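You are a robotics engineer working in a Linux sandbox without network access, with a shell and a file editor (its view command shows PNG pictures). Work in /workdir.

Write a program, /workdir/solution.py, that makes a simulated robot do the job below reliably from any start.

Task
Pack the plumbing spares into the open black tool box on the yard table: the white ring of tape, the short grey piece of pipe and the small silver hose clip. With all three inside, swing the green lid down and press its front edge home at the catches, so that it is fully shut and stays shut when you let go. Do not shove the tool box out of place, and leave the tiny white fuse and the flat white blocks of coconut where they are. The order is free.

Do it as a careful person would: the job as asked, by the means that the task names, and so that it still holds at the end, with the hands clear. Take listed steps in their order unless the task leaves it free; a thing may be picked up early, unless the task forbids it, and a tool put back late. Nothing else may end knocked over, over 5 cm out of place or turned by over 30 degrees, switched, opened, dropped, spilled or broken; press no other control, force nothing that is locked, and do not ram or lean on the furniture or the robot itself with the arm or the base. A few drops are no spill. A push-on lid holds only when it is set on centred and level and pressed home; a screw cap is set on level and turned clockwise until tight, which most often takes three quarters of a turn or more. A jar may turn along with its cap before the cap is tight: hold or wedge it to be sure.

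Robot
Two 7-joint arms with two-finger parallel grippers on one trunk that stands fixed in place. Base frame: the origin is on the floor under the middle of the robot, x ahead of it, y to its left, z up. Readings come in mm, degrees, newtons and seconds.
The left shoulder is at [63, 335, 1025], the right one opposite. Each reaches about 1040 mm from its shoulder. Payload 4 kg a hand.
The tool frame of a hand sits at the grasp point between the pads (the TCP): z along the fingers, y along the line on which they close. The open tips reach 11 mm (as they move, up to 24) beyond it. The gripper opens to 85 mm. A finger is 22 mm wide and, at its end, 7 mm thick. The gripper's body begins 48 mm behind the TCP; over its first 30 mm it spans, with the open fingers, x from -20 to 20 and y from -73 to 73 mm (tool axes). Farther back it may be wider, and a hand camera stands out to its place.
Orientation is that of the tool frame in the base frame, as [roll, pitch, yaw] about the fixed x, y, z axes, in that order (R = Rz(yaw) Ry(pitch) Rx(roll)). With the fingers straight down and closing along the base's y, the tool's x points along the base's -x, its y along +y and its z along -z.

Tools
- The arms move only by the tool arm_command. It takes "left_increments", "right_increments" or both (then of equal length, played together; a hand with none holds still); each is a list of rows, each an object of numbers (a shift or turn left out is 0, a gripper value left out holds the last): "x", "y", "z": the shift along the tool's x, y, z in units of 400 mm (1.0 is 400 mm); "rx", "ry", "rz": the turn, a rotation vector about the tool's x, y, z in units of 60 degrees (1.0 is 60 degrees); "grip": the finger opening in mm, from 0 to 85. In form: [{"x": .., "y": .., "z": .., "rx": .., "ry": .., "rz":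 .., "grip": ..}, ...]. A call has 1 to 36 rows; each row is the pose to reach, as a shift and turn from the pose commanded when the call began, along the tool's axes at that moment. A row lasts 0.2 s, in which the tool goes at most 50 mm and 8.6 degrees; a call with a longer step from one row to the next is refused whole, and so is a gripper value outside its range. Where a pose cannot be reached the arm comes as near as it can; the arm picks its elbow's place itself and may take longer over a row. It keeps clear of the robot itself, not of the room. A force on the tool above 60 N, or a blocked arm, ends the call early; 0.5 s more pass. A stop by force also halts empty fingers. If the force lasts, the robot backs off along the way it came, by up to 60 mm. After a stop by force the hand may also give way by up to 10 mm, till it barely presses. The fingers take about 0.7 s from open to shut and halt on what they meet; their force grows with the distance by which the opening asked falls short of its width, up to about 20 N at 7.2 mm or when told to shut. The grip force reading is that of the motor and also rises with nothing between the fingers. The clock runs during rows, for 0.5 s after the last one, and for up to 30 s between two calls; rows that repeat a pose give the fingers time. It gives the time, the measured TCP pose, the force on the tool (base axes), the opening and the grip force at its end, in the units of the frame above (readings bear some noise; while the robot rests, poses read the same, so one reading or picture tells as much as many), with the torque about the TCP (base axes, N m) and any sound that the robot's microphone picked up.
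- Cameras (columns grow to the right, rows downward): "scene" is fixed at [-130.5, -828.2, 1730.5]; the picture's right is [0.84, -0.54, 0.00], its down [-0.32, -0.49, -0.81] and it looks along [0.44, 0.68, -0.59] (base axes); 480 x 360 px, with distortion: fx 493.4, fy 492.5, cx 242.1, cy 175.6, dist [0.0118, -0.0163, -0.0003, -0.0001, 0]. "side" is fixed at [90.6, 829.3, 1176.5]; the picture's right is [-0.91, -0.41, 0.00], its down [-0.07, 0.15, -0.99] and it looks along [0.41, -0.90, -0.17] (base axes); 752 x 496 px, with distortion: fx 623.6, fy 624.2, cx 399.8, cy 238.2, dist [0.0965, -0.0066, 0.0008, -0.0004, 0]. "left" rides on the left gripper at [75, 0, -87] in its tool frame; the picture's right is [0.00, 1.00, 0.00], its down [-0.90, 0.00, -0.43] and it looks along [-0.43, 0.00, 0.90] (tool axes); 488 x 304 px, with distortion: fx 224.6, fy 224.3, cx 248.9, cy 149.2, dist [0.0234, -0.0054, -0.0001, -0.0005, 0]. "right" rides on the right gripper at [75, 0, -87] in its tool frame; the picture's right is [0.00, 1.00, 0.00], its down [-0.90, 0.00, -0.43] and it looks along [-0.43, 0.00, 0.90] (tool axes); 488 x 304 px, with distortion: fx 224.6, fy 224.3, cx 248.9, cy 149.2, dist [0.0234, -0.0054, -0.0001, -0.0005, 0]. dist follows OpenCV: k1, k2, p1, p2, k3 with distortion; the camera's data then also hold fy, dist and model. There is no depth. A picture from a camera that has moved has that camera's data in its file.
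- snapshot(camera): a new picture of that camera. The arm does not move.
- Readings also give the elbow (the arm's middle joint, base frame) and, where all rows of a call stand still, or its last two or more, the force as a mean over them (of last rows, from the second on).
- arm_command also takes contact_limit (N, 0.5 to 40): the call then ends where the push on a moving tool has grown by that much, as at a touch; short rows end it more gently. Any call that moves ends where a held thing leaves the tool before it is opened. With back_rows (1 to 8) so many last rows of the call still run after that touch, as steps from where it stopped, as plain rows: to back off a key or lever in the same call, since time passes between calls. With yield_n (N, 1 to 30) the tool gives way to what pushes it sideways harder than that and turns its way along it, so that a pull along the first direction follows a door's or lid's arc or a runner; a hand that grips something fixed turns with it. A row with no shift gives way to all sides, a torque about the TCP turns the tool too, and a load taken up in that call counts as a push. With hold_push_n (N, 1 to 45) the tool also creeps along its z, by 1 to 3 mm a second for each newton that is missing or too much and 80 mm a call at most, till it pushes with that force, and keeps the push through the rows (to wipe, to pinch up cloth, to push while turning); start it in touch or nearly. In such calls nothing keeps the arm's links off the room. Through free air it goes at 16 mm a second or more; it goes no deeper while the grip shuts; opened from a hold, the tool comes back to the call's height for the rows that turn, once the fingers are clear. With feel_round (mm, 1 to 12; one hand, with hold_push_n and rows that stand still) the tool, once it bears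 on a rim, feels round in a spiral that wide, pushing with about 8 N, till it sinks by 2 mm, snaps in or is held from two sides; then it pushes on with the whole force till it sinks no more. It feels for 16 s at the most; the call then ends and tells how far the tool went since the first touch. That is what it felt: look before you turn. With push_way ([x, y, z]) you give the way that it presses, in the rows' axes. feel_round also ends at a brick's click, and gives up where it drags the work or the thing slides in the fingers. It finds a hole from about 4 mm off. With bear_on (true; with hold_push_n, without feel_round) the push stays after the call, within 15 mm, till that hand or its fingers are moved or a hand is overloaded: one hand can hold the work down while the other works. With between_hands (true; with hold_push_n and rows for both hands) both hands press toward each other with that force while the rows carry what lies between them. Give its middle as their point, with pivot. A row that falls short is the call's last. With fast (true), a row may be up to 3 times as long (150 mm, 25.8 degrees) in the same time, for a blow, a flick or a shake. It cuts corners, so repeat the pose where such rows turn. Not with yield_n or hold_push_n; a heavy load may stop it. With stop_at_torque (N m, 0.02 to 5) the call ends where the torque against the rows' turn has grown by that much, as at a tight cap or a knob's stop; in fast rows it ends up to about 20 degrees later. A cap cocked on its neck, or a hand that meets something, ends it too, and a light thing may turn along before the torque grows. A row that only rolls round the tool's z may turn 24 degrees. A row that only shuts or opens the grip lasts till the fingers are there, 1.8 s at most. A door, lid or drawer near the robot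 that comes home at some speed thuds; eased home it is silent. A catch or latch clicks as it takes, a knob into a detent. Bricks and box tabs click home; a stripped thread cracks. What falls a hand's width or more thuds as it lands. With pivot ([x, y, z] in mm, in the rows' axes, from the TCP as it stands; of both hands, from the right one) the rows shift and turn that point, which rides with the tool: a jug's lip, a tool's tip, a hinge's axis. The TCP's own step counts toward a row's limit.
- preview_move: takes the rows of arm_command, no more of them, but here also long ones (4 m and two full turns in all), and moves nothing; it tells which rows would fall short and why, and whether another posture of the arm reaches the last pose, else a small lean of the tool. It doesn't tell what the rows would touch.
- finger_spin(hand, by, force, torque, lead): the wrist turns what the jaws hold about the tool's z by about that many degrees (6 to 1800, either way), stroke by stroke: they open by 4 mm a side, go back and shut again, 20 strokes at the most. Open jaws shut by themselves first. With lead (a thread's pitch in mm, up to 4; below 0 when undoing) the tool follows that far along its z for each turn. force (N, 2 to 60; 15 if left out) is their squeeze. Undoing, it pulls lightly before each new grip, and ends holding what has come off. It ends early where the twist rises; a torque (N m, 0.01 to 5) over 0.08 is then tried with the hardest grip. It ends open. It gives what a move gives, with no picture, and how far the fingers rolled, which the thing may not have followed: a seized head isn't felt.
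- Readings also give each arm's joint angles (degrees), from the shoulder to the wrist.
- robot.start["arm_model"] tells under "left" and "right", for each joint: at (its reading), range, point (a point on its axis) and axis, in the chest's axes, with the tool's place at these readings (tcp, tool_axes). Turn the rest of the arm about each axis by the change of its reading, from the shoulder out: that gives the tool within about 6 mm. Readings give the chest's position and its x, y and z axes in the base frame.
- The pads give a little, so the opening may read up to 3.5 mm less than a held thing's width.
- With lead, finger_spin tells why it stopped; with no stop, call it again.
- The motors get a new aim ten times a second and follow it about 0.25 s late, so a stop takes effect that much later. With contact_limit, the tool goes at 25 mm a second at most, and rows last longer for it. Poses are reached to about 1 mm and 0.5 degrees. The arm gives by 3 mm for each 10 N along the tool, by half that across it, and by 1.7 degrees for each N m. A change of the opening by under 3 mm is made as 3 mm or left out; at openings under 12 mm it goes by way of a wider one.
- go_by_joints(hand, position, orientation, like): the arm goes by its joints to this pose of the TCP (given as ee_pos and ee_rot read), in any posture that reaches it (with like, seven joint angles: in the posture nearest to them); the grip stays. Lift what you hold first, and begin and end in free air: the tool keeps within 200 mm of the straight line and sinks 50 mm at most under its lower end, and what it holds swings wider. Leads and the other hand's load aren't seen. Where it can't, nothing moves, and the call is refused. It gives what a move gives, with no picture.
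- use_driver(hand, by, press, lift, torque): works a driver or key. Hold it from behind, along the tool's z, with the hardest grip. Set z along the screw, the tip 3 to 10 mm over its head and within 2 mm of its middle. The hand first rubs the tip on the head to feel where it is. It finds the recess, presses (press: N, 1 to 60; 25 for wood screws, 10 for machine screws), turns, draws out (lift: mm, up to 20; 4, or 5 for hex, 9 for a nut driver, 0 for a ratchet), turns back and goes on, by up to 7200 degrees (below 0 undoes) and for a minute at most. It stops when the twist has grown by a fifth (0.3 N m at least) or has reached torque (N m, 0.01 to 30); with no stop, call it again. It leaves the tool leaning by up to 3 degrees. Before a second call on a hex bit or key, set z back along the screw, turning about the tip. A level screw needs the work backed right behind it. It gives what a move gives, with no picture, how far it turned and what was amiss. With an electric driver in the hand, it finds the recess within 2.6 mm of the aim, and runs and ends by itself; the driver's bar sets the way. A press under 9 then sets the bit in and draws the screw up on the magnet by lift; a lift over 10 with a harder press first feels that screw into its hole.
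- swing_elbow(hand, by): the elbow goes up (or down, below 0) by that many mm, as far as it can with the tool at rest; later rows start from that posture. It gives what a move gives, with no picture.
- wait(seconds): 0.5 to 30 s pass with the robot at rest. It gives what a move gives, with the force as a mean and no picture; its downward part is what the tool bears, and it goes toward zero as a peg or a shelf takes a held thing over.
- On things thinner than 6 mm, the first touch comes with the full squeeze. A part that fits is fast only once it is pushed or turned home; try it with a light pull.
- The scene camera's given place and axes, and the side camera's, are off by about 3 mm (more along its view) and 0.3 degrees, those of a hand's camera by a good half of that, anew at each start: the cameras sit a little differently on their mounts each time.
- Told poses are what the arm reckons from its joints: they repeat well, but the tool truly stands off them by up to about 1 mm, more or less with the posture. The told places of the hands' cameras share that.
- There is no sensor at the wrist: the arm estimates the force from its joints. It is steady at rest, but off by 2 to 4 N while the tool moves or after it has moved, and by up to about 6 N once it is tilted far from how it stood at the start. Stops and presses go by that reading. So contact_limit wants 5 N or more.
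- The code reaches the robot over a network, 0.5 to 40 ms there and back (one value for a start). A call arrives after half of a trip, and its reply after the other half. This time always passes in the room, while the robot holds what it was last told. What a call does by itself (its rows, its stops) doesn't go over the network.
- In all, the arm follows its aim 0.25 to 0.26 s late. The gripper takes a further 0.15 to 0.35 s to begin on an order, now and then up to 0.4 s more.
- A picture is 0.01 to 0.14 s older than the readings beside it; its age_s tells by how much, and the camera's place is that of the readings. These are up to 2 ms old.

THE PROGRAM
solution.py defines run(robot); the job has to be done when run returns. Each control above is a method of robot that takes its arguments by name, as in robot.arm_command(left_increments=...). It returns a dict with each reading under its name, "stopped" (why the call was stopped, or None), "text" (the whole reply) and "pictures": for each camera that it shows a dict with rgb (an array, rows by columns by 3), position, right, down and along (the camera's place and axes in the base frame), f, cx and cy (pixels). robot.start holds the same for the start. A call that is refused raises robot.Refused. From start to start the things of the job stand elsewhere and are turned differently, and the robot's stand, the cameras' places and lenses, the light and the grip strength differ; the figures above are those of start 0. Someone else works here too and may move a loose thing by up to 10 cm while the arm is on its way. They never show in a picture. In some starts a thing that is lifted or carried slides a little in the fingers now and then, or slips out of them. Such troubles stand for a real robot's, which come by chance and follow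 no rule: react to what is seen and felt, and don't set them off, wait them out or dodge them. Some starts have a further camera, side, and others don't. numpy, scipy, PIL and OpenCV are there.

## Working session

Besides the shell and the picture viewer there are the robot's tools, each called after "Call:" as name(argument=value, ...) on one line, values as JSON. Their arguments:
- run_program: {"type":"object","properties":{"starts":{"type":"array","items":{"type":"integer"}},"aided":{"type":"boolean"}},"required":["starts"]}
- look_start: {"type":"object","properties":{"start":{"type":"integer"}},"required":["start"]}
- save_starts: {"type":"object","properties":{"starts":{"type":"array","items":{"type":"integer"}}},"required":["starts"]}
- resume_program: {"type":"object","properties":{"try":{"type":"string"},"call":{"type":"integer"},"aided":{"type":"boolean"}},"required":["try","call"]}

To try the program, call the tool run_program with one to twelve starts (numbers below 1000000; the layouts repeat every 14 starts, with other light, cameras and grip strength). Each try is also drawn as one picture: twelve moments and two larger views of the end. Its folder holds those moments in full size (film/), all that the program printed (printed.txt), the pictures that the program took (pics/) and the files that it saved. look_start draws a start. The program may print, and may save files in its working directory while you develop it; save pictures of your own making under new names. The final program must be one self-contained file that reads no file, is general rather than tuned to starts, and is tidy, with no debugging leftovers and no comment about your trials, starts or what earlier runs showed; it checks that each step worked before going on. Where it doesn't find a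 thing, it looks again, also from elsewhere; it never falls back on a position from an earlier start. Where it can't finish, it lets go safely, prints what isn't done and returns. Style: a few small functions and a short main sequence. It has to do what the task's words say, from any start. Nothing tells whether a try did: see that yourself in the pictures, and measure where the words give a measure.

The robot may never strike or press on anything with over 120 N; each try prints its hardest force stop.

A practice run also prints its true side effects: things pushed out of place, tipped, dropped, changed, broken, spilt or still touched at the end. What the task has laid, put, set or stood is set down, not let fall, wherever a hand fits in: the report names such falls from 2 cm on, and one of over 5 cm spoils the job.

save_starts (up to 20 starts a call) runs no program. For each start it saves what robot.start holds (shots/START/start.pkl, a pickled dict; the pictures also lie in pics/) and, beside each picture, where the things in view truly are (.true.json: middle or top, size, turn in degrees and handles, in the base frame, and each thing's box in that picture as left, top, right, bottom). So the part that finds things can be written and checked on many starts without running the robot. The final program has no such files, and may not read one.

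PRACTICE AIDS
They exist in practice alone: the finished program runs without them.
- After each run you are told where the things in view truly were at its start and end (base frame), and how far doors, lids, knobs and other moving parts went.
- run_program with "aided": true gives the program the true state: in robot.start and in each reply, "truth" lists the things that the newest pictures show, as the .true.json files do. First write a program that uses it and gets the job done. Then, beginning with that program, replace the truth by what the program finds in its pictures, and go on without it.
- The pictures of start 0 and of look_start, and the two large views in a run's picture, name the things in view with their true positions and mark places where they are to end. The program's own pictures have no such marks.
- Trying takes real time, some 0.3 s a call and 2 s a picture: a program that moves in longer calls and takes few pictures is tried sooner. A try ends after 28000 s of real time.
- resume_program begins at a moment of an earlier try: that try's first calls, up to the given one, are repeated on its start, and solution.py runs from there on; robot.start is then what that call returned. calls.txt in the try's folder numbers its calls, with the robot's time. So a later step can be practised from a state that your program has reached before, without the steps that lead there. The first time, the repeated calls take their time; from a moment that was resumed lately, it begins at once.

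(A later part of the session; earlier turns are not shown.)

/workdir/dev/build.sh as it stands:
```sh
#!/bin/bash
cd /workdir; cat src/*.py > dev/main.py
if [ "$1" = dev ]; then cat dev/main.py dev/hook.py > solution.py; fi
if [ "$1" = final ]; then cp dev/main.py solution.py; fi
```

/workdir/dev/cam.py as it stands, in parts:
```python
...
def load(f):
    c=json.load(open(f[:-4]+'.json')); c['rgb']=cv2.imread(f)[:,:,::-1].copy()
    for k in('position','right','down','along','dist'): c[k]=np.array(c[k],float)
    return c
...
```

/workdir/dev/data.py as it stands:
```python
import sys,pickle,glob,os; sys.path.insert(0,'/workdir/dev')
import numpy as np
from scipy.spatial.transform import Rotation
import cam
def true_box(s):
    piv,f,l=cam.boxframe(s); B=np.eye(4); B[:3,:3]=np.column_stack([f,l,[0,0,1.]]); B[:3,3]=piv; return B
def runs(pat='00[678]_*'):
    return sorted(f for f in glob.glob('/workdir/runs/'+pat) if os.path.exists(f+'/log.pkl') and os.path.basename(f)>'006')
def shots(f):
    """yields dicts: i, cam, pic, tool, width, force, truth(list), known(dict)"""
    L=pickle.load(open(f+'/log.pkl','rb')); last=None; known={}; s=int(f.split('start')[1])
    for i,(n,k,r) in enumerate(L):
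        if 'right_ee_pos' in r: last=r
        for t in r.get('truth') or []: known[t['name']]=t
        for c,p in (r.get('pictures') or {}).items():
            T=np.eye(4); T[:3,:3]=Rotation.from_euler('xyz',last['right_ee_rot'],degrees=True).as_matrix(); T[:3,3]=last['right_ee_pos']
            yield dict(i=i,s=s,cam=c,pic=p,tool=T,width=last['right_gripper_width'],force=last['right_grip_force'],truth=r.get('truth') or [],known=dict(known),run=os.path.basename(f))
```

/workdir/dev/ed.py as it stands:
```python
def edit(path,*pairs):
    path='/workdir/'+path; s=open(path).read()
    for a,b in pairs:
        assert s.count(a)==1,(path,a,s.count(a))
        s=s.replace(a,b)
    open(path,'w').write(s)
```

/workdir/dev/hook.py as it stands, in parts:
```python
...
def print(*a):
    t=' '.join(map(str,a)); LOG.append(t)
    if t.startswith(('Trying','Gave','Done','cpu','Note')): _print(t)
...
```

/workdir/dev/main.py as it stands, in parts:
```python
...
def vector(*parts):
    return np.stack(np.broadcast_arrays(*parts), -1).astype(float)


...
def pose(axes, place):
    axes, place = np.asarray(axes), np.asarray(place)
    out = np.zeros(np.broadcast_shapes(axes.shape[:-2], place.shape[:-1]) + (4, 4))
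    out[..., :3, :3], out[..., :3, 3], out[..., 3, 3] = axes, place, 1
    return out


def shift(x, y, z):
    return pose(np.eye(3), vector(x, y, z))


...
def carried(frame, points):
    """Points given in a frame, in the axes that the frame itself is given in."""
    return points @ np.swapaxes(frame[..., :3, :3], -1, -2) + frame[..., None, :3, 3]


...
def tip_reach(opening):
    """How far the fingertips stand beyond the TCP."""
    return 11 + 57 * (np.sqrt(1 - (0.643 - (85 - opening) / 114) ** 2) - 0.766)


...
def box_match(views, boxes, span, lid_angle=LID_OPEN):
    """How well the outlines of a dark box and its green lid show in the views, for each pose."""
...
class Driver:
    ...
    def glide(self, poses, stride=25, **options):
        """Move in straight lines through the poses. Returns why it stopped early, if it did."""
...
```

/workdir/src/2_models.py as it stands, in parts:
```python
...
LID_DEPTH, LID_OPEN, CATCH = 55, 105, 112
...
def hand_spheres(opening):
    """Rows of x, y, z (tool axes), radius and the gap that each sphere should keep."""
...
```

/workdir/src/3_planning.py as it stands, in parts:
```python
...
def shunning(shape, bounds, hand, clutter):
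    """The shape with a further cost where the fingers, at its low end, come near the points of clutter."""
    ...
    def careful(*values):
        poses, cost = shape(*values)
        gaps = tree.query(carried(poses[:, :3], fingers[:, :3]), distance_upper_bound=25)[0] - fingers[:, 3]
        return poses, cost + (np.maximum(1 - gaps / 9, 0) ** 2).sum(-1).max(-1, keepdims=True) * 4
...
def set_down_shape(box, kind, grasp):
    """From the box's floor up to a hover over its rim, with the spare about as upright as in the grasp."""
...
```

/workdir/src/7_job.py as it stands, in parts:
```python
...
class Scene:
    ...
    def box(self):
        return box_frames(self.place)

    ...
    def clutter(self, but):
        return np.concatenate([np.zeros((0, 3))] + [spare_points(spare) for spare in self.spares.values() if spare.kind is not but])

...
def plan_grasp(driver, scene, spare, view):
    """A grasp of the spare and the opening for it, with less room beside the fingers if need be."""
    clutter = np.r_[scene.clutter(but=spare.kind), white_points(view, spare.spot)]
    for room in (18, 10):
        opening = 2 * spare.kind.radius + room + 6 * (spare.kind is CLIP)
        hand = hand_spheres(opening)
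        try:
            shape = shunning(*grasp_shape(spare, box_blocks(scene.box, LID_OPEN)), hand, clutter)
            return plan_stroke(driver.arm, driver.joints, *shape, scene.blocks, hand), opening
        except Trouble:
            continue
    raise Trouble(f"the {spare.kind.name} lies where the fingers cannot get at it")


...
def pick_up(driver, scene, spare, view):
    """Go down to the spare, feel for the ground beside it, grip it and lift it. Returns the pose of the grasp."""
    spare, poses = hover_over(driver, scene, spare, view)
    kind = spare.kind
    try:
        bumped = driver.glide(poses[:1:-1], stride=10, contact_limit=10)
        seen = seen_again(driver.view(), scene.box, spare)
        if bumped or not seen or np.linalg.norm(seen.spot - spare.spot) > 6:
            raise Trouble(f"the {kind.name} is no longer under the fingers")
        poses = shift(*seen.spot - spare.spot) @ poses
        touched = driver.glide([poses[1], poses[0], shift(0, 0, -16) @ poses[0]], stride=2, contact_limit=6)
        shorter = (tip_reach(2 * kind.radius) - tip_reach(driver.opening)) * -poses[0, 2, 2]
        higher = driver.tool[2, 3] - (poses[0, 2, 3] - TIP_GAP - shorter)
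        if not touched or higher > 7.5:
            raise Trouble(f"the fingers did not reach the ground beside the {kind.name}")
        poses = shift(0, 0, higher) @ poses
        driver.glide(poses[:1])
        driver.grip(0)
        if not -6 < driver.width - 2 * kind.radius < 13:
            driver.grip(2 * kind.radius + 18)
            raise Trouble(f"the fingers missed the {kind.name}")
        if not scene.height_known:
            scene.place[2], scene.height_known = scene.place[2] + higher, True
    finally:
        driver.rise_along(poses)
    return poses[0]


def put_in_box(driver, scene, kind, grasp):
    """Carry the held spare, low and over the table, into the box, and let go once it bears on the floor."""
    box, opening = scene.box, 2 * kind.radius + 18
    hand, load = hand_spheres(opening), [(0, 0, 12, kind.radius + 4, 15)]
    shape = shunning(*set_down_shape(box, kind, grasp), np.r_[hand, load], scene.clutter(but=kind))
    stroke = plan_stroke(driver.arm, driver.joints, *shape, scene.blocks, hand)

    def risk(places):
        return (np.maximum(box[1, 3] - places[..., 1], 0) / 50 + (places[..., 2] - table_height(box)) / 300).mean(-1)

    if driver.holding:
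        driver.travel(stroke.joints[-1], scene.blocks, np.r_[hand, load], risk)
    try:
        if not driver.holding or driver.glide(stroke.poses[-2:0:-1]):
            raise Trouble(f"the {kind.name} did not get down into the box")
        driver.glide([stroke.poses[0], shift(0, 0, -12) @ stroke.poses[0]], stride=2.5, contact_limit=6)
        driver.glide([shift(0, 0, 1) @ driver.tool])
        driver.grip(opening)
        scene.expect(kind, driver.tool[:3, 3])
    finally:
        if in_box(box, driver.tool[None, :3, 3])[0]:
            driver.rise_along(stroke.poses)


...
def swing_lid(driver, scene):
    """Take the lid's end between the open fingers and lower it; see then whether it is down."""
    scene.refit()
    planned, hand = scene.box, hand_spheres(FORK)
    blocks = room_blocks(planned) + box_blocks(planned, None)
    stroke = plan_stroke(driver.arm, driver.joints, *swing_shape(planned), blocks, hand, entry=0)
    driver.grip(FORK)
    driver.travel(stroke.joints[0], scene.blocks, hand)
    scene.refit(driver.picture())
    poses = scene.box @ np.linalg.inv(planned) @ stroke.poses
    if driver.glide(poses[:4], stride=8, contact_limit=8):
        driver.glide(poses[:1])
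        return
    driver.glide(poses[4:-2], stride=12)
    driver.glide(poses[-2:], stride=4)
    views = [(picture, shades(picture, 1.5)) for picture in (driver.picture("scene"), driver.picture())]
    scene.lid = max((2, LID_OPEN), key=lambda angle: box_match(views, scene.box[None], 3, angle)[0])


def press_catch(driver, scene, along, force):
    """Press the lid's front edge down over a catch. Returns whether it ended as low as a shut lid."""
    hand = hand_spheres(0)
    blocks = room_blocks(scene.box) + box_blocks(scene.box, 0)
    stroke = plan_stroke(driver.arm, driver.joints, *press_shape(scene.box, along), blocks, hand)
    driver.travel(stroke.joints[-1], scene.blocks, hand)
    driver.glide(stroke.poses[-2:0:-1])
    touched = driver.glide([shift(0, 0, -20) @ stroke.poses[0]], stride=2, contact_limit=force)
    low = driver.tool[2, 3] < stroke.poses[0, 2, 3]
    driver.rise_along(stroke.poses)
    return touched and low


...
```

Call:
run_program(starts=[1,2,3,5,6,7,8], aided=true)

```text
start 1: the program ran to its end; ended at 248 s after 137 calls; force stops 0; side effects: none; picture: runs/012_start1/film.png
truly, at the start (base frame, mm): tape roll middle [461.0, -158.0, 726.0], turned -93.0 degrees; tool box middle [688.0, 30.0, 781.0], turned -90.0 degrees; pipe socket middle [553.0, -78.0, 735.0], turned -21.0 degrees; hose clip middle [389.0, -46.0, 724.0], turned 21.0 degrees; tool box lid middle [862.0, 30.0, 937.0], turned to 105.0 degrees (shut 0.0, open 105.0); coconut piece middle [418.0, 150.0, 728.0], turned -167.0 degrees; coconut piece middle [418.0, 80.0, 728.0], turned 167.0 degrees
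truly, at the end (base frame, mm): tape roll middle [718.0, 55.0, 730.0], turned -96.0 degrees; tool box middle [687.0, 29.0, 781.0], turned -90.0 degrees; pipe socket middle [749.0, 10.0, 739.0], turned -44.0 degrees; hose clip middle [668.0, 35.0, 728.0], turned -134.0 degrees; tool box lid middle [686.0, 29.0, 887.0], turned to -0.0 degrees (shut 0.0, open 105.0); coconut piece middle [498.0, 150.0, 728.0], turned -173.0 degrees; coconut piece middle [498.0, 80.0, 728.0], turned -164.0 degrees; coconut piece middle [418.0, 150.0, 728.0], turned -167.0 degrees; coconut piece middle [418.0, 80.0, 728.0], turned 167.0 degrees; coconut bowl middle [638.0, 400.0, 768.0], turned 180.0 degrees; cartridge fuse middle [388.0, 250.0, 725.0], turned 180.0 degrees; grater switch middle [581.0, 545.0, 806.0], turned to -0.0 degrees (shut 0.0, open 50.0)
truly, parts that move: tool box lid turns from 0 (shut) to 105 (open) degrees: 105 at the start, -0 to 105 on the way, -0 at the end; grater switch turns from 0 (shut) to 50 (open) degrees: -0 at the start, -0 to -0 on the way, -0 at the end
Done: all three spares are in the box, and its lid is latched.
cpu 30 s, robot 248 s

start 2: the program ran to its end; ended at 268 s after 134 calls; force stops 0; side effects: none; picture: runs/012_start2/film.png
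truly, at the start (base frame, mm): tape roll middle [352.0, -26.0, 726.0], turned -103.0 degrees; tool box middle [658.0, 102.0, 781.0], turned 92.0 degrees; pipe socket middle [487.0, -21.0, 735.0], turned -169.0 degrees; hose clip middle [477.0, 83.0, 724.0], turned 69.0 degrees; tool box lid middle [484.0, 96.0, 937.0], turned to 105.0 degrees (shut 0.0, open 105.0)
truly, at the end (base frame, mm): tape roll middle [654.0, 92.0, 730.0], turned -158.0 degrees; tool box middle [659.0, 101.0, 781.0], turned 92.0 degrees; pipe socket middle [712.0, 84.0, 739.0], turned -127.0 degrees; hose clip middle [644.0, 139.0, 728.0], turned -178.0 degrees; tool box lid middle [660.0, 101.0, 887.0], turned to -0.0 degrees (shut 0.0, open 105.0); grating roller middle [555.0, 500.0, 905.0], turned to 0.0 degrees (shut 0.0, open 360.0); coconut piece middle [430.0, 209.0, 728.0], turned -164.0 degrees; coconut piece middle [430.0, 279.0, 728.0], turned -173.0 degrees; coconut bowl middle [538.0, 500.0, 768.0], turned 180.0 degrees
truly, parts that move: tool box lid turns from 0 (shut) to 105 (open) degrees: 105 at the start, -0 to 105 on the way, -0 at the end; grating roller turns from 0 (shut) to 360 (open) degrees: 0 at the start, 0 to 0 on the way, 0 at the end; grater switch turns from 0 (shut) to 50 (open) degrees: -0 at the start, -0 to -0 on the way, -0 at the end
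Done: all three spares are in the box, and its lid is latched.
cpu 36 s, robot 268 s

start 3: the program ran to its end; ended at 293 s after 146 calls; force stops 0; side effects: none; picture: runs/012_start3/film.png
truly, at the start (base frame, mm): tape roll middle [504.0, -54.0, 726.0], turned -162.0 degrees; tool box middle [746.0, 71.0, 781.0], turned 83.0 degrees; pipe socket middle [448.0, 34.0, 735.0], turned 4.0 degrees; hose clip middle [560.0, 72.0, 724.0], turned 129.0 degrees; tool box lid middle [573.0, 91.0, 937.0], turned to 105.0 degrees (shut 0.0, open 105.0)
truly, at the end (base frame, mm): tape roll middle [729.0, 47.0, 730.0], turned -39.0 degrees; tool box middle [746.0, 70.0, 781.0], turned 83.0 degrees; pipe socket middle [781.0, 22.0, 739.0], turned 29.0 degrees; hose clip middle [765.0, 83.0, 728.0], turned -98.0 degrees; tool box lid middle [747.0, 70.0, 887.0], turned to -0.0 degrees (shut 0.0, open 105.0); grating roller middle [605.0, 400.0, 905.0], turned to 0.0 degrees (shut 0.0, open 360.0); coconut bowl middle [588.0, 400.0, 768.0], turned 180.0 degrees; coconut piece middle [480.0, 146.0, 728.0], turned -164.0 degrees; coconut piece middle [480.0, 216.0, 728.0], turned -173.0 degrees
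truly, parts that move: tool box lid turns from 0 (shut) to 105 (open) degrees: 105 at the start, -0 to 105 on the way, -0 at the end; grating roller turns from 0 (shut) to 360 (open) degrees: 0 at the start, 0 to 0 on the way, 0 at the end; grater switch turns from 0 (shut) to 50 (open) degrees: -0 at the start, -0 to -0 on the way, -0 at the end
Done: all three spares are in the box, and its lid is latched.
cpu 35 s, robot 292 s

start 5: the program ran to its end; ended at 318 s after 170 calls; force stops 0; side effects: none; picture: runs/012_start5/film.png
truly, at the start (base frame, mm): tape roll middle [299.0, -130.0, 726.0], turned -167.0 degrees; tool box middle [647.0, 17.0, 781.0], turned 74.0 degrees; pipe socket middle [427.0, -67.0, 735.0], turned 177.0 degrees; hose clip middle [426.0, 3.0, 724.0], turned 91.0 degrees; tool box lid middle [479.0, 65.0, 937.0], turned to 105.0 degrees (shut 0.0, open 105.0); grating roller middle [555.0, 450.0, 905.0], turned to 0.0 degrees (shut 0.0, open 360.0); coconut piece middle [392.0, 200.0, 728.0], turned -173.0 degrees; coconut piece middle [392.0, 130.0, 728.0], turned -164.0 degrees
truly, at the end (base frame, mm): tape roll middle [697.0, 66.0, 730.0], turned -175.0 degrees; tool box middle [647.0, 16.0, 781.0], turned 74.0 degrees; pipe socket middle [630.0, 76.0, 739.0], turned -59.0 degrees; hose clip middle [641.0, 40.0, 728.0], turned 175.0 degrees; tool box lid middle [648.0, 15.0, 887.0], turned to -0.0 degrees (shut 0.0, open 105.0); grating roller middle [555.0, 450.0, 905.0], turned to 0.0 degrees (shut 0.0, open 360.0); coconut piece middle [392.0, 130.0, 728.0], turned -164.0 degrees
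truly, parts that move: tool box lid turns from 0 (shut) to 105 (open) degrees: 105 at the start, -0 to 105 on the way, -0 at the end; grating roller turns from 0 (shut) to 360 (open) degrees: 0 at the start, 0 to 0 on the way, 0 at the end
Trying again: the tape is no longer under the fingers.
Done: all three spares are in the box, and its lid is latched.
cpu 38 s, robot 318 s

start 6: the program ran to its end; ended at 266 s after 153 calls; force stops 0; side effects: none; picture: runs/012_start6/film.png
truly, at the start (base frame, mm): tape roll middle [387.0, 59.0, 726.0], turned -70.0 degrees; tool box middle [645.0, 132.0, 781.0], turned -93.0 degrees; pipe socket middle [363.0, 141.0, 735.0], turned 87.0 degrees; hose clip middle [455.0, 90.0, 724.0], turned -151.0 degrees; tool box lid middle [819.0, 122.0, 937.0], turned to 105.0 degrees (shut 0.0, open 105.0); grating roller middle [605.0, 500.0, 905.0], turned to 0.0 degrees (shut 0.0, open 360.0); coconut piece middle [400.0, 210.0, 728.0], turned 167.0 degrees; coconut piece middle [400.0, 280.0, 728.0], turned -167.0 degrees; coconut piece middle [480.0, 210.0, 728.0], turned -164.0 degrees
truly, at the end (base frame, mm): tape roll middle [677.0, 138.0, 730.0], turned -64.0 degrees; tool box middle [644.0, 132.0, 781.0], turned -93.0 degrees; pipe socket middle [626.0, 157.0, 739.0], turned 13.0 degrees; hose clip middle [638.0, 111.0, 728.0], turned 60.0 degrees; tool box lid middle [643.0, 132.0, 887.0], turned to -0.0 degrees (shut 0.0, open 105.0); grating roller middle [605.0, 500.0, 905.0], turned to 0.0 degrees (shut 0.0, open 360.0); coconut piece middle [480.0, 210.0, 728.0], turned -164.0 degrees; coconut piece middle [480.0, 280.0, 728.0], turned -173.0 degrees; coconut piece middle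 [400.0, 210.0, 728.0], turned 167.0 degrees; coconut piece middle [400.0, 280.0, 728.0], turned -167.0 degrees; coconut bowl middle [588.0, 500.0, 768.0], turned -180.0 degrees; cartridge fuse middle [370.0, 380.0, 725.0], turned -180.0 degrees; grater switch middle [531.0, 645.0, 806.0], turned to -0.0 degrees (shut 0.0, open 50.0)
truly, parts that move: tool box lid turns from 0 (shut) to 105 (open) degrees: 105 at the start, -0 to 105 on the way, -0 at the end; grating roller turns from 0 (shut) to 360 (open) degrees: 0 at the start, 0 to 0 on the way, 0 at the end; grater switch turns from 0 (shut) to 50 (open) degrees: -0 at the start, -0 to -0 on the way, -0 at the end
Trying again: the tape is no longer under the fingers.
Done: all three spares are in the box, and its lid is latched.
cpu 30 s, robot 266 s

start 7: the program ran to its end; ended at 339 s after 185 calls; force stops 0; side effects: none; picture: runs/012_start7/film.png
truly, at the start (base frame, mm): tape roll middle [337.0, 88.0, 726.0], turned 85.0 degrees; tool box middle [689.0, 130.0, 781.0], turned 94.0 degrees; pipe socket middle [515.0, 137.0, 735.0], turned 99.0 degrees; hose clip middle [477.0, -96.0, 724.0], turned -165.0 degrees; tool box lid middle [515.0, 119.0, 937.0], turned to 105.0 degrees (shut 0.0, open 105.0); coconut piece middle [400.0, 272.0, 728.0], turned -167.0 degrees; coconut piece middle [400.0, 202.0, 728.0], turned 167.0 degrees
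truly, at the end (base frame, mm): tape roll middle [689.0, 96.0, 730.0], turned 5.0 degrees; tool box middle [690.0, 129.0, 781.0], turned 93.0 degrees; pipe socket middle [687.0, 51.0, 739.0], turned -8.0 degrees; hose clip middle [744.0, 80.0, 728.0], turned -156.0 degrees; tool box lid middle [691.0, 129.0, 887.0], turned to -0.0 degrees (shut 0.0, open 105.0); coconut bowl middle [588.0, 450.0, 768.0], turned 180.0 degrees; coconut piece middle [480.0, 272.0, 728.0], turned -173.0 degrees; coconut piece middle [480.0, 202.0, 728.0], turned -164.0 degrees; coconut piece middle [400.0, 272.0, 728.0], turned -167.0 degrees; coconut piece middle [400.0, 202.0, 728.0], turned 167.0 degrees
truly, parts that move: tool box lid turns from 0 (shut) to 105 (open) degrees: 105 at the start, -0 to 105 on the way, -0 at the end; grater switch turns from 0 (shut) to 50 (open) degrees: -0 at the start, -0 to -0 on the way, -0 at the end
Trying again: the pipe is no longer under the fingers.
Gave up, as the catches did not take. Not done: shutting the lid.
cpu 39 s, robot 339 s

start 8: the program ran to its end; ended at 386 s after 200 calls; force stops 0; side effects: none; picture: runs/012_start8/film.png
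truly, at the start (base frame, mm): tape roll middle [408.0, -61.0, 726.0], turned 47.0 degrees; tool box middle [794.0, 5.0, 781.0], turned 100.0 degrees; pipe socket middle [594.0, -130.0, 735.0], turned 152.0 degrees; hose clip middle [412.0, -164.0, 724.0], turned 92.0 degrees; tool box lid middle [622.0, -25.0, 937.0], turned to 105.0 degrees (shut 0.0, open 105.0)
truly, at the end (base frame, mm): tape roll middle [800.0, -58.0, 730.0], turned -105.0 degrees; tool box middle [795.0, 5.0, 781.0], turned 100.0 degrees; pipe socket middle [829.0, -99.0, 739.0], turned -145.0 degrees; hose clip middle [841.0, -27.0, 728.0], turned -124.0 degrees; tool box lid middle [796.0, 5.0, 887.0], turned to -0.0 degrees (shut 0.0, open 105.0); coconut piece middle [561.0, 150.0, 728.0], turned -173.0 degrees; coconut piece middle [561.0, 80.0, 728.0], turned -164.0 degrees; coconut bowl middle [638.0, 400.0, 768.0], turned 180.0 degrees
truly, parts that move: tool box lid turns from 0 (shut) to 105 (open) degrees: 105 at the start, -0 to 105 on the way, -0 at the end
Trying again: the pipe is no longer under the fingers.
Gave up, as the catches did not take. Not done: shutting the lid.
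cpu 57 s, robot 386 s
```

```bash
cd /workdir; for s in 7 8; do echo == $s; grep -v "see\|low" runs/012_start$s/dev.txt | cut -c1-170; done; grep -h "lid match\|refit" runs/012_start[12356]/dev.txt | tr '\n' ';'; python - <<'E'
import pickle
for s in (7,8):
    L=pickle.load(open(f'/workdir/runs/012_start{s}/log.pkl','rb'))
    print([(i,r['right_ee_pos'][2],r['right_ft_force'][2]) for i,(n,k,r) in enumerate(L) if k.get('contact_limit',0)>=14])
    print([(i,t['now']) for i,(n,k,r) in enumerate(L) for t in r.get('truth') or [] if t['name']=='tool box lid' and t['now']<100])
E
```

```text
== 7
search_box 1.70 [ 2.6 -0.6  1.4 -0.3]
[6] refit [-0.3 -0.7 -0.2 -0.4]
[11] refit [-0.4 -0.9 -0.8 -0.3]
[28] picked w 45.1 z 719.4 tilt 0
    plan cost 5.4 5s n6
Trying again: the pipe is no longer under the fingers.
[76] picked w 27.2 z 719.4 tilt 5
[108] picked w 21.8 z 719.4 tilt 10
[123] refit [-0.2 -0.5 -0.6 -0.4]
   REFUSED go_by_joints it found no way there; nothing moved {'position': [545.0, -154.0, 1001.0], 'orientation': [-67.0, 72.0, 36.0], 'like': [-34.0, 74.0, -45.0, 77.0, 
[131] refit [ 1.   0.3 -0.6 -0.3]
  [134] 249s arm_c [776.5, -119.5, 891.7] F [0.2, 2.6, 0.3] w 76.2  {'heard': 'click'}
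  lid match (2,) 0.97 -0.0
  lid match (105,) 0.57 -0.0
[144] pressed 14 True click
[152] pressed 14 False click
[160] pressed 26 False click
[168] pressed 26 False click
[176] pressed 38 False click
[184] pressed 38 False click
Gave up, as the catches did not take. Not done: shutting the lid.
cpu 39 s, robot 339 s
== 8
search_box 1.98 [-2.4  1.4  4.7  0.1]
[6] refit [ 1.   1.4 -2.4 -0.1]
[11] refit [ 1.2  1.7 -2.2 -0. ]
[38] picked w 46.7 z 719.9 tilt 1
Trying again: the pipe is no longer under the fingers.
    plan cost 7.3 5s n6
[86] picked w 26.8 z 719.9 tilt 35
    plan cost 5.9 6s n8
  [101] 191s go_by [906.5, 174.1, 1149.4] F [0.0, -0.4, 1.3] w 46.0 JOINT DEV 8 
[122] picked w 21.7 z 719.9 tilt 4
[139] refit [ 1.6  2.4 -0.1 -0.2]
   REFUSED go_by_joints it found no way there; nothing moved {'position': [658.0, -294.0, 995.0], 'orientation': [51.0, -73.0, -140.0], 'like': [-39.0, 87.0, -54.0, 47.0,
[145] refit [ 1.2  1.7 -0.1  0.3]
  [148] 299s arm_c [909.6, -233.3, 890.8] F [-1.0, -0.6, 1.5] w 76.4  {'heard': 'click'}
  lid match (2,) 1.44 -0.0
  lid match (105,) 0.77 -0.0
[159] pressed 14 False click
[167] pressed 14 False click
[175] pressed 26 False click
[183] pressed 26 False click
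[191] pressed 38 False click
[199] pressed 38 False click
Gave up, as the catches did not take. Not done: shutting the lid.
cpu 57 s, robot 386 s
[6] refit [ 2.8 -1.8 -1.   0. ];[11] refit [ 3.6 -1.7 -0.9 -0. ];[107] refit [ 4.1 -2.6 -0.5 -0.2];[117] refit [ 3.6 -2.2 -0.5 -0. ];  lid match (2,) 1.39 -0.0;  lid match (105,) 0.49 -0.0;[6] refit [-0.2  0.4 -0.2 -0.2];[11] refit [-0.2  0.5 -0.2 -0.2];[108] refit [ 1.3 -0.3  0.1  0.2];[114] refit [-1.2  0.9  0.1  0. ];  lid match (2,) 1.07 -0.0;  lid match (105,) 0.66 -0.0;[6] refit [ 0.2 -2.6  0.7  0.4];[11] refit [ 0.1 -2.6  1.4  0.5];[120] refit [ 0.9 -2.1 -0.2  0.6];[126] refit [ 0.7 -2.3 -0.2  0.7];  lid match (2,) 0.74 -0.0;  lid match (105,) 0.45 -0.0;[6] refit [-1.8  0.7 -2.   0. ];[11] refit [-1.9  0.5 -2.4 -0.1];[144] refit [-2.   1.2  0.1 -0.3];[150] refit [-1.3  1.9  0.1 -0.1];  lid match (2,) 1.32 -0.0;  lid match (105,) 0.72 -0.0;[6] refit [-1.5  1.8 -2.9 -0.1];[11] refit [-1.2  2.3 -2.7 -0.1];[123] refit [-1.5  2.2 -0.5  0. ];[133] refit [-1.2  2.9 -0.5 -0.2];  lid match (2,) 1.36 -0.0;  lid match (105,) 0.32 -0.0;[(143, 924.9, 0.3), (150, 922.5, 10.7), (158, 924.2, 13.9), (166, 922.5, 11.4), (174, 923.8, 14.9), (182, 922.4, 13.0)]
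[(133, 3.8), (134, -0.0), (135, -0.0), (136, -0.0), (137, -0.0), (138, -0.0), (139, -0.0), (140, -0.0), (141, -0.0), (142, -0.0), (143, -0.0), (144, -0.0), (145, -0.0), (146, -0.0), (147, -0.0), (148, -0.0), (149, -0.0), (150, -0.0), (151, -0.0), (152, -0.0), (153, -0.0), (154, -0.0), (155, -0.0), (156, -0.0), (157, -0.0), (158, -0.0), (159, -0.0), (160, -0.0), (161, -0.0), (162, -0.0), (163, -0.0), (164, -0.0), (165, -0.0), (166, -0.0), (167, -0.0), (168, -0.0), (169, -0.0), (170, -0.0), (171, -0.0), (172, -0.0), (173, -0.0), (174, -0.0), (175, -0.0), (176, -0.0), (177, -0.0), (178, -0.0), (179, -0.0), (180, -0.0), (181, -0.0), (182, -0.0), (183, -0.0), (184, -0.0)]
[(157, 924.9, 12.9), (165, 923.6, 13.5), (173, 924.6, 13.3), (181, 923.7, 11.6), (189, 924.9, 13.6), (197, 923.6, 12.0)]
[(147, 4.2), (148, -0.0), (149, -0.0), (150, -0.0), (151, -0.0), (152, -0.0), (153, -0.0), (154, -0.0), (155, -0.0), (156, -0.0), (157, -0.0), (158, -0.0), (159, -0.0), (160, -0.0), (161, -0.0), (162, -0.0), (163, -0.0), (164, -0.0), (165, -0.0), (166, -0.0), (167, -0.0), (168, -0.0), (169, -0.0), (170, -0.0), (171, -0.0), (172, -0.0), (173, -0.0), (174, -0.0), (175, -0.0), (176, -0.0), (177, -0.0), (178, -0.0), (179, -0.0), (180, -0.0), (181, -0.0), (182, -0.0), (183, -0.0), (184, -0.0), (185, -0.0), (186, -0.0), (187, -0.0), (188, -0.0), (189, -0.0), (190, -0.0), (191, -0.0), (192, -0.0), (193, -0.0), (194, -0.0), (195, -0.0), (196, -0.0), (197, -0.0), (198, -0.0), (199, -0.0)]
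```

```bash
cd /workdir/dev; python - <<'E'
import pickle,numpy as np
from main import *
from data import true_box
np.set_printoptions(precision=1,suppress=True,linewidth=200)
for s in (1,2,3,5,6,7,8):
    L=pickle.load(open(f'/workdir/runs/012_start{s}/log.pkl','rb')); box=true_box(s)
    for i,(n,k,r) in enumerate(L):
        if k.get('contact_limit',0)>=14 and (k['contact_limit']<20 or s==7):
            T=pose(Rotation.from_euler('xyz',r['right_ee_rot'],degrees=True).as_matrix(),r['right_ee_pos'])
            tips=carried(np.linalg.inv(box)@T,vector([-11,11]*2,[-7,-7,7,7],tip_reach(0))); lo=tips[tips[:,2].argmin()]
            print(s,k['contact_limit'],'low tip',lo,'tilt %.0f'%np.degrees(np.arccos(-T[2,2])),'x_z %.2f y_z %.2f'%(T[2,0],T[2,1]),r['right_ft_force'],str(r['stopped'])[:20])
print(r.keys()); print([r['text'] for n,k,r in L if k.get('contact_limit',0)>=30][0][:600])
E
```

```text
1 14 low tip [190.3 120.6  54.5] tilt 10 x_z 0.11 y_z -0.13 [-0.5, 0.1, 1.0] stopped in row 19 (r
1 14 low tip [ 201.  -106.4   54.3] tilt 11 x_z 0.15 y_z 0.13 [0.1, -1.1, 2.1] stopped in row 20 (r
2 14 low tip [ 179.  -110.5   54.7] tilt 16 x_z -0.25 y_z -0.13 [-2.9, -1.4, 2.4] stopped in row 20 (r
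2 14 low tip [181.7 114.6  54.5] tilt 34 x_z -0.52 y_z -0.20 [-2.4, -0.5, 2.4] stopped in row 21 (r
3 14 low tip [ 184.7 -110.5   54.6] tilt 24 x_z 0.38 y_z 0.13 [0.0, 0.6, 0.5] stopped in row 21 (r
3 14 low tip [183.  113.   54.3] tilt 45 x_z 0.67 y_z 0.22 [0.2, 2.0, 1.6] stopped in row 21 (r
5 14 low tip [ 182.6 -119.9   54.9] tilt 11 x_z 0.13 y_z 0.15 [-1.0, 0.1, 3.2] stopped in row 21 (r
5 14 low tip [184.8 105.8  54.3] tilt 25 x_z 0.23 y_z 0.35 [-1.7, 0.1, 3.5] stopped in row 21 (r
6 14 low tip [195.8 122.6  54.2] tilt 11 x_z 0.15 y_z 0.13 [-0.9, 0.1, 1.6] stopped in row 18 (r
6 14 low tip [ 194.9 -103.5   53.8] tilt 17 x_z 0.24 y_z 0.18 [-1.5, -1.1, 2.4] stopped in row 21 (r
7 14 low tip [ 182.  -113.    53.7] tilt 22 x_z -0.32 y_z -0.20 [-0.4, 2.0, 0.3] stopped in row 21 (r
7 14 low tip [185.6 111.5  51.9] tilt 42 x_z -0.53 y_z -0.40 [-3.6, -1.9, 10.7] None
7 26 low tip [ 182.8 -114.2   53. ] tilt 23 x_z -0.30 y_z -0.24 [-5.4, -1.9, 13.9] None
7 26 low tip [185.9 110.9  52. ] tilt 42 x_z -0.50 y_z -0.44 [-3.5, -1.8, 11.4] None
7 38 low tip [ 182.3 -114.6   52.8] tilt 23 x_z -0.26 y_z -0.28 [-4.9, -1.7, 14.9] None
7 38 low tip [185.9 110.4  51.9] tilt 41 x_z -0.50 y_z -0.44 [-4.4, -2.4, 13.0] None
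8 14 low tip [ 187.3 -105.2   53.9] tilt 35 x_z 0.54 y_z 0.18 [-5.5, -2.4, 12.9] None
8 14 low tip [185.4 119.   53.4] tilt 44 x_z 0.65 y_z 0.24 [-3.7, -4.1, 13.5] None
dict_keys(['stopped', 'text', 'time', 'left_ee_pos', 'left_ee_rot', 'left_ft_force', 'left_moment', 'left_gripper_width', 'left_grip_force', 'left_joint angles', 'left_elbow', 'right_ee_pos', 'right_ee_rot', 'right_ft_force', 'right_moment', 'right_gripper_width', 'right_grip_force', 'right_joint angles', 'right_elbow', "right joints allow a turn about the tool's z of", 'chest position', 'chest axes', 'truth', 'pictures'])
time: 369.1
left_ee_pos: [329.4, 479.9, 1230.1]
left_ee_rot: [-180.0, 0.0, -179.9]
left_ft_force: [-1.7, 0.3, 0.5]
left_moment: [-0.02, -0.08, -0.01]
left_gripper_width: 85.1
left_grip_force: 0.0
left_joint angles: [86.9, -30.0, 64.7, 72.9, 30.6, 117.3, 169.5]
left_elbow: [58.2, 535.9, 1391.9]
right_ee_pos: [889.6, -87.9, 924.9]
right_ee_rot: [167.3, -32.8, 39.9]
right_ft_force: [-6.6, -2.8, 13.6]
right_moment: [-0.15, 0.17, 0.61]
right_gripper_width: 0.0
right_grip_force: 24.3
right_joint angles: [17.2, 63.1, 5.2, 33.6, -7.0, 48.7, 22.8]
right_elbow: [420.1, -223.9, 1214.9]
right joints allow
```

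```bash
cd /workdir/dev; python - <<'E'
from ed import edit
edit('src/7_job.py',
("driver.glide([shift(0, 0, -20) @ stroke.poses[0]], stride=2, contact_limit=force)","driver.glide([shift(0, 0, -20 - force) @ stroke.poses[0]], stride=2.5, contact_limit=force)"),
("shift(0, 0, -16) @ poses[0]","shift(0, 0, -24) @ poses[0]"),
("shift(0, 0, -12) @ stroke.poses[0]","shift(0, 0, -20) @ stroke.poses[0]"),
("""    hand, load = hand_spheres(opening), [(0, 0, 12, kind.radius + 4, 15)]
    shape = shunning(*set_down_shape(box, kind, grasp), np.r_[hand, load], scene.clutter(but=kind))
""","""    hand = hand_spheres(opening)
    laden = np.r_[hand, [(0, 0, 12, kind.radius + 6, 15)]]
    shape = shunning(*set_down_shape(box, kind, grasp), laden + (0, 0, 0, 8, 0), scene.clutter(but=kind))
"""),
("np.r_[hand, load], risk)","laden, risk)"),
("""    scene.lid = max((2, LID_OPEN), key=lambda angle: box_match(views, scene.box[None], 3, angle)[0])
""","""    if "click" in driver.sounds or box_match(views, scene.box[None], 3, 2) > box_match(views, scene.box[None], 3, LID_OPEN):
        scene.lid = 2
"""))
edit('src/3_planning.py',("distance_upper_bound=25","distance_upper_bound=50"))
E
cd ..; bash dev/build.sh dev; grep -l "left the tool" runs/*/printed.txt runs/*/dev.txt
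```

```text
runs/006_start8/printed.txt
runs/007_start2/printed.txt
runs/007_start8/printed.txt
runs/008_start16/printed.txt
runs/008_start26/printed.txt
runs/010_start38/printed.txt
runs/010_start39/printed.txt
```

Call:
run_program(starts=[16,26,38,39,9,10,11,13], aided=true)

```text
start 16: the program ran to its end; ended at 272 s after 135 calls; force stops 0; side effects: none; picture: runs/013_start16/film.png
truly, at the start (base frame, mm): tape roll middle [352.0, -26.0, 726.0], turned -103.0 degrees; tool box middle [658.0, 102.0, 781.0], turned 92.0 degrees; pipe socket middle [487.0, -21.0, 735.0], turned -169.0 degrees; hose clip middle [477.0, 83.0, 724.0], turned 69.0 degrees; tool box lid middle [484.0, 96.0, 937.0], turned to 105.0 degrees (shut 0.0, open 105.0); grating roller middle [555.0, 500.0, 905.0], turned to 0.0 degrees (shut 0.0, open 360.0); coconut piece middle [430.0, 209.0, 728.0], turned -164.0 degrees; coconut piece middle [350.0, 209.0, 728.0], turned 167.0 degrees; coconut piece middle [430.0, 279.0, 728.0], turned -173.0 degrees; coconut piece middle [350.0, 279.0, 728.0], turned -167.0 degrees
truly, at the end (base frame, mm): tape roll middle [663.0, 96.0, 730.0], turned 164.0 degrees; tool box middle [658.0, 101.0, 781.0], turned 92.0 degrees; pipe socket middle [714.0, 77.0, 739.0], turned -139.0 degrees; hose clip middle [677.0, 151.0, 728.0], turned 180.0 degrees; tool box lid middle [659.0, 101.0, 887.0], turned to -0.0 degrees (shut 0.0, open 105.0); grating roller middle [555.0, 500.0, 905.0], turned to 0.0 degrees (shut 0.0, open 360.0); coconut piece middle [430.0, 209.0, 728.0], turned -164.0 degrees; coconut piece middle [430.0, 279.0, 728.0], turned -173.0 degrees; coconut bowl middle [538.0, 500.0, 768.0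], turned 180.0 degrees
truly, parts that move: tool box lid turns from 0 (shut) to 105 (open) degrees: 105 at the start, -0 to 105 on the way, -0 at the end; grating roller turns from 0 (shut) to 360 (open) degrees: 0 at the start, 0 to 0 on the way, 0 at the end
Done: all three spares are in the box, and its lid is latched.
cpu 37 s, robot 272 s

start 26: the program ran to its end; ended at 258 s after 153 calls; force stops 0; side effects: none; picture: runs/013_start26/film.png
truly, at the start (base frame, mm): tape roll middle [357.0, 164.0, 726.0], turned 40.0 degrees; tool box middle [684.0, 143.0, 781.0], turned -90.0 degrees; pipe socket middle [476.0, -3.0, 735.0], turned -156.0 degrees; hose clip middle [468.0, 130.0, 724.0], turned -52.0 degrees; tool box lid middle [859.0, 142.0, 937.0], turned to 105.0 degrees (shut 0.0, open 105.0)
truly, at the end (base frame, mm): tape roll middle [673.0, 159.0, 730.0], turned -28.0 degrees; tool box middle [682.0, 142.0, 781.0], turned -90.0 degrees; pipe socket middle [738.0, 151.0, 739.0], turned -98.0 degrees; hose clip middle [682.0, 100.0, 728.0], turned -92.0 degrees; tool box lid middle [681.0, 142.0, 887.0], turned to -0.0 degrees (shut 0.0, open 105.0); grating roller middle [605.0, 500.0, 905.0], turned to 0.0 degrees (shut 0.0, open 360.0); coconut piece middle [480.0, 238.0, 728.0], turned -164.0 degrees; coconut piece middle [480.0, 308.0, 728.0], turned -173.0 degrees; coconut piece middle [400.0, 238.0, 728.0], turned 167.0 degrees; coconut piece middle [400.0, 308.0, 728.0], turned -167.0 degrees; coconut bowl middle [588.0, 500.0, 768.0], turned 180.0 degrees; cartridge fuse middle [370.0, 408.0, 725.0], turned 180.0 degrees; grater switch middle [531.0, 645.0, 806.0], turned to -0.0 degrees (shut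 0.0, open 50.0)
truly, parts that move: tool box lid turns from 0 (shut) to 105 (open) degrees: 105 at the start, -0 to 105 on the way, -0 at the end; grating roller turns from 0 (shut) to 360 (open) degrees: 0 at the start, 0 to 0 on the way, 0 at the end; grater switch turns from 0 (shut) to 50 (open) degrees: -0 at the start, -0 to -0 on the way, -0 at the end
Trying again: the pipe is no longer under the fingers.
Done: all three spares are in the box, and its lid is latched.
cpu 32 s, robot 258 s

start 38: the program ran to its end; ended at 264 s after 137 calls; force stops 0; side effects: none; picture: runs/013_start38/film.png
truly, at the start (base frame, mm): tape roll middle [559.0, 46.0, 726.0], turned -23.0 degrees; tool box middle [720.0, 202.0, 781.0], turned -90.0 degrees; pipe socket middle [499.0, 13.0, 735.0], turned 84.0 degrees; hose clip middle [495.0, -39.0, 724.0], turned -17.0 degrees; tool box lid middle [895.0, 202.0, 937.0], turned to 105.0 degrees (shut 0.0, open 105.0); coconut piece middle [450.0, 252.0, 728.0], turned 167.0 degrees
truly, at the end (base frame, mm): tape roll middle [717.0, 191.0, 730.0], turned -115.0 degrees; tool box middle [720.0, 201.0, 781.0], turned -90.0 degrees; pipe socket middle [716.0, 137.0, 739.0], turned -50.0 degrees; hose clip middle [773.0, 215.0, 728.0], turned -143.0 degrees; tool box lid middle [718.0, 201.0, 887.0], turned to -0.0 degrees (shut 0.0, open 105.0); grating roller middle [655.0, 500.0, 905.0], turned to 0.0 degrees (shut 0.0, open 360.0); coconut piece middle [530.0, 322.0, 728.0], turned -173.0 degrees; coconut piece middle [530.0, 252.0, 728.0], turned -164.0 degrees; coconut bowl middle [638.0, 500.0, 768.0], turned 180.0 degrees; coconut piece middle [450.0, 322.0, 728.0], turned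 -167.0 degrees; coconut piece middle [450.0, 252.0, 728.0], turned 167.0 degrees; cartridge fuse middle [420.0, 422.0, 725.0], turned 180.0 degrees; grater switch middle [581.0, 645.0, 806.0], turned to -0.0 degrees (shut 0.0, open 50.0)
truly, parts that move: tool box lid turns from 0 (shut) to 105 (open) degrees: 105 at the start, -0 to 105 on the way, -0 at the end; grating roller turns from 0 (shut) to 360 (open) degrees: 0 at the start, 0 to 0 on the way, 0 at the end; grater switch turns from 0 (shut) to 50 (open) degrees: -0 at the start, -0 to -0 on the way, -0 at the end
Done: all three spares are in the box, and its lid is latched.
cpu 31 s, robot 264 s

start 39: the program ran to its end; ended at 268 s after 149 calls; force stops 0; side effects: none; picture: runs/013_start39/film.png
truly, at the start (base frame, mm): tape roll middle [438.0, -82.0, 726.0], turned 175.0 degrees; tool box middle [637.0, 64.0, 781.0], turned -103.0 degrees; pipe socket middle [374.0, -36.0, 735.0], turned 102.0 degrees; hose clip middle [383.0, 16.0, 724.0], turned -137.0 degrees; tool box lid middle [807.0, 25.0, 937.0], turned to 105.0 degrees (shut 0.0, open 105.0)
truly, at the end (base frame, mm): tape roll middle [644.0, 43.0, 730.0], turned 167.0 degrees; tool box middle [636.0, 63.0, 781.0], turned -103.0 degrees; pipe socket middle [645.0, 109.0, 739.0], turned 29.0 degrees; hose clip middle [594.0, 8.0, 728.0], turned -143.0 degrees; tool box lid middle [635.0, 64.0, 887.0], turned to -0.0 degrees (shut 0.0, open 105.0); coconut piece middle [419.0, 200.0, 728.0], turned -173.0 degrees; coconut piece middle [419.0, 130.0, 728.0], turned -164.0 degrees; coconut bowl middle [588.0, 450.0, 768.0], turned 180.0 degrees; coconut piece middle [339.0, 200.0, 728.0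], turned -167.0 degrees; coconut piece middle [339.0, 130.0, 728.0], turned 167.0 degrees; cartridge fuse middle [309.0, 300.0, 725.0], turned 180.0 degrees
truly, parts that move: tool box lid turns from 0 (shut) to 105 (open) degrees: 105 at the start, -0 to 105 on the way, -0 at the end; grater switch turns from 0 (shut) to 50 (open) degrees: -0 at the start, -0 to -0 on the way, -0 at the end
Trying again: the tape is no longer under the fingers.
Done: all three spares are in the box, and its lid is latched.
cpu 31 s, robot 268 s

start 9: the program ran to its end; ended at 299 s after 164 calls; force stops 0; side effects: none; picture: runs/013_start9/film.png
truly, at the start (base frame, mm): tape roll middle [338.0, -59.0, 726.0], turned -151.0 degrees; tool box middle [757.0, 178.0, 781.0], turned 80.0 degrees; pipe socket middle [333.0, 21.0, 735.0], turned 111.0 degrees; hose clip middle [335.0, 99.0, 724.0], turned -21.0 degrees; tool box lid middle [586.0, 209.0, 937.0], turned to 105.0 degrees (shut 0.0, open 105.0)
truly, at the end (base frame, mm): tape roll middle [756.0, 151.0, 730.0], turned 111.0 degrees; tool box middle [758.0, 177.0, 781.0], turned 79.0 degrees; pipe socket middle [733.0, 98.0, 739.0], turned 0.0 degrees; hose clip middle [786.0, 210.0, 728.0], turned -109.0 degrees; tool box lid middle [759.0, 177.0, 887.0], turned to -0.0 degrees (shut 0.0, open 105.0); coconut bowl middle [588.0, 500.0, 768.0], turned 180.0 degrees; coconut piece middle [511.0, 250.0, 728.0], turned -173.0 degrees; coconut piece middle [511.0, 180.0, 728.0], turned -164.0 degrees
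truly, parts that move: tool box lid turns from 0 (shut) to 105 (open) degrees: 105 at the start, -0 to 105 on the way, -0 at the end; grater switch turns from 0 (shut) to 50 (open) degrees: -0 at the start, -0 to -0 on the way, -0 at the end
Done: all three spares are in the box, and its lid is latched.
cpu 43 s, robot 299 s

start 10: the program ran to its end; ended at 267 s after 137 calls; force stops 0; side effects: none; picture: runs/013_start10/film.png
truly, at the start (base frame, mm): tape roll middle [559.0, 46.0, 726.0], turned -23.0 degrees; tool box middle [720.0, 202.0, 781.0], turned -90.0 degrees; pipe socket middle [499.0, 13.0, 735.0], turned 84.0 degrees; hose clip middle [495.0, -39.0, 724.0], turned -17.0 degrees; tool box lid middle [895.0, 202.0, 937.0], turned to 105.0 degrees (shut 0.0, open 105.0); coconut piece middle [450.0, 252.0, 728.0], turned 167.0 degrees
truly, at the end (base frame, mm): tape roll middle [722.0, 190.0, 730.0], turned -120.0 degrees; tool box middle [720.0, 201.0, 781.0], turned -90.0 degrees; pipe socket middle [773.0, 142.0, 739.0], turned -17.0 degrees; hose clip middle [714.0, 129.0, 728.0], turned -124.0 degrees; tool box lid middle [719.0, 201.0, 887.0], turned to -0.0 degrees (shut 0.0, open 105.0); grating roller middle [655.0, 500.0, 905.0], turned to 0.0 degrees (shut 0.0, open 360.0); coconut piece middle [530.0, 322.0, 728.0], turned -173.0 degrees; coconut piece middle [530.0, 252.0, 728.0], turned -164.0 degrees; coconut bowl middle [638.0, 500.0, 768.0], turned 180.0 degrees; coconut piece middle [450.0, 322.0, 728.0], turned -167.0 degrees; coconut piece middle [450.0, 252.0, 728.0], turned 167.0 degrees; cartridge fuse middle [420.0, 422.0, 725.0], turned 180.0 degrees; grater switch middle [581.0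, 645.0, 806.0], turned to -0.0 degrees (shut 0.0, open 50.0)
truly, parts that move: tool box lid turns from 0 (shut) to 105 (open) degrees: 105 at the start, -0 to 105 on the way, -0 at the end; grating roller turns from 0 (shut) to 360 (open) degrees: 0 at the start, 0 to 0 on the way, 0 at the end; grater switch turns from 0 (shut) to 50 (open) degrees: -0 at the start, -0 to -0 on the way, -0 at the end
Done: all three spares are in the box, and its lid is latched.
cpu 31 s, robot 267 s

start 11: the program ran to its end; ended at 239 s after 133 calls; force stops 0; side effects: none; picture: runs/013_start11/film.png
truly, at the start (base frame, mm): tape roll middle [438.0, -82.0, 726.0], turned 175.0 degrees; tool box middle [637.0, 64.0, 781.0], turned -103.0 degrees; pipe socket middle [374.0, -36.0, 735.0], turned 102.0 degrees; hose clip middle [383.0, 16.0, 724.0], turned -137.0 degrees; tool box lid middle [807.0, 25.0, 937.0], turned to 105.0 degrees (shut 0.0, open 105.0); grating roller middle [605.0, 450.0, 905.0], turned to 0.0 degrees (shut 0.0, open 360.0); coconut piece middle [419.0, 200.0, 728.0], turned -173.0 degrees; coconut piece middle [339.0, 200.0, 728.0], turned -167.0 degrees
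truly, at the end (base frame, mm): tape roll middle [661.0, 62.0, 730.0], turned 170.0 degrees; tool box middle [636.0, 63.0, 781.0], turned -103.0 degrees; pipe socket middle [607.0, 32.0, 739.0], turned -37.0 degrees; hose clip middle [620.0, 108.0, 728.0], turned 108.0 degrees; tool box lid middle [635.0, 64.0, 887.0], turned to -0.0 degrees (shut 0.0, open 105.0); grating roller middle [605.0, 450.0, 905.0], turned to 0.0 degrees (shut 0.0, open 360.0); coconut piece middle [419.0, 200.0, 728.0], turned -173.0 degrees; coconut piece middle [419.0, 130.0, 728.0], turned -164.0 degrees; coconut bowl middle [588.0, 450.0, 768.0], turned 180.0 degrees; coconut piece middle [339.0, 200.0, 728.0], turned -167.0 degrees; coconut piece middle [339.0, 130.0, 728.0], turned 167.0 degrees; cartridge fuse middle [309.0, 300.0, 725.0], turned 180.0 degrees
truly, parts that move: tool box lid turns from 0 (shut) to 105 (open) degrees: 105 at the start, -0 to 105 on the way, -0 at the end; grating roller turns from 0 (shut) to 360 (open) degrees: 0 at the start, 0 to 0 on the way, 0 at the end; grater switch turns from 0 (shut) to 50 (open) degrees: -0 at the start, -0 to -0 on the way, -0 at the end
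Done: all three spares are in the box, and its lid is latched.
cpu 28 s, robot 238 s

start 13: the program ran to its end; ended at 254 s after 133 calls; force stops 0; side effects: none; picture: runs/013_start13/film.png
truly, at the start (base frame, mm): tape roll middle [409.0, -66.0, 726.0], turned 26.0 degrees; tool box middle [670.0, 193.0, 781.0], turned -90.0 degrees; pipe socket middle [505.0, 137.0, 735.0], turned 21.0 degrees; hose clip middle [454.0, 143.0, 724.0], turned -116.0 degrees; tool box lid middle [844.0, 193.0, 937.0], turned to 105.0 degrees (shut 0.0, open 105.0)
truly, at the end (base frame, mm): tape roll middle [664.0, 207.0, 730.0], turned -114.0 degrees; tool box middle [667.0, 193.0, 781.0], turned -91.0 degrees; pipe socket middle [673.0, 150.0, 739.0], turned -45.0 degrees; hose clip middle [673.0, 273.0, 728.0], turned 54.0 degrees; tool box lid middle [666.0, 193.0, 887.0], turned to -0.0 degrees (shut 0.0, open 105.0); coconut piece middle [480.0, 313.0, 728.0], turned -173.0 degrees; coconut piece middle [480.0, 243.0, 728.0], turned -164.0 degrees; coconut bowl middle [588.0, 500.0, 768.0], turned -180.0 degrees; coconut piece middle [400.0, 313.0, 728.0], turned -167.0 degrees; coconut piece middle [400.0, 243.0, 728.0], turned 167.0 degrees; cartridge fuse middle [370.0, 413.0, 725.0], turned -180.0 degrees; grater switch middle [531.0, 645.0, 806.0], turned to -0.0 degrees (shut 0.0, open 50.0)
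truly, parts that move: tool box lid turns from 0 (shut) to 105 (open) degrees: 105 at the start, -0 to 105 on the way, -0 at the end; grater switch turns from 0 (shut) to 50 (open) degrees: -0 at the start, -0 to -0 on the way, -0 at the end
Done: all three spares are in the box, and its lid is latched.
cpu 29 s, robot 254 s
```

```bash
cd /workdir; bash dev/build.sh final; wc -l solution.py
```

```text
1011 solution.py
```

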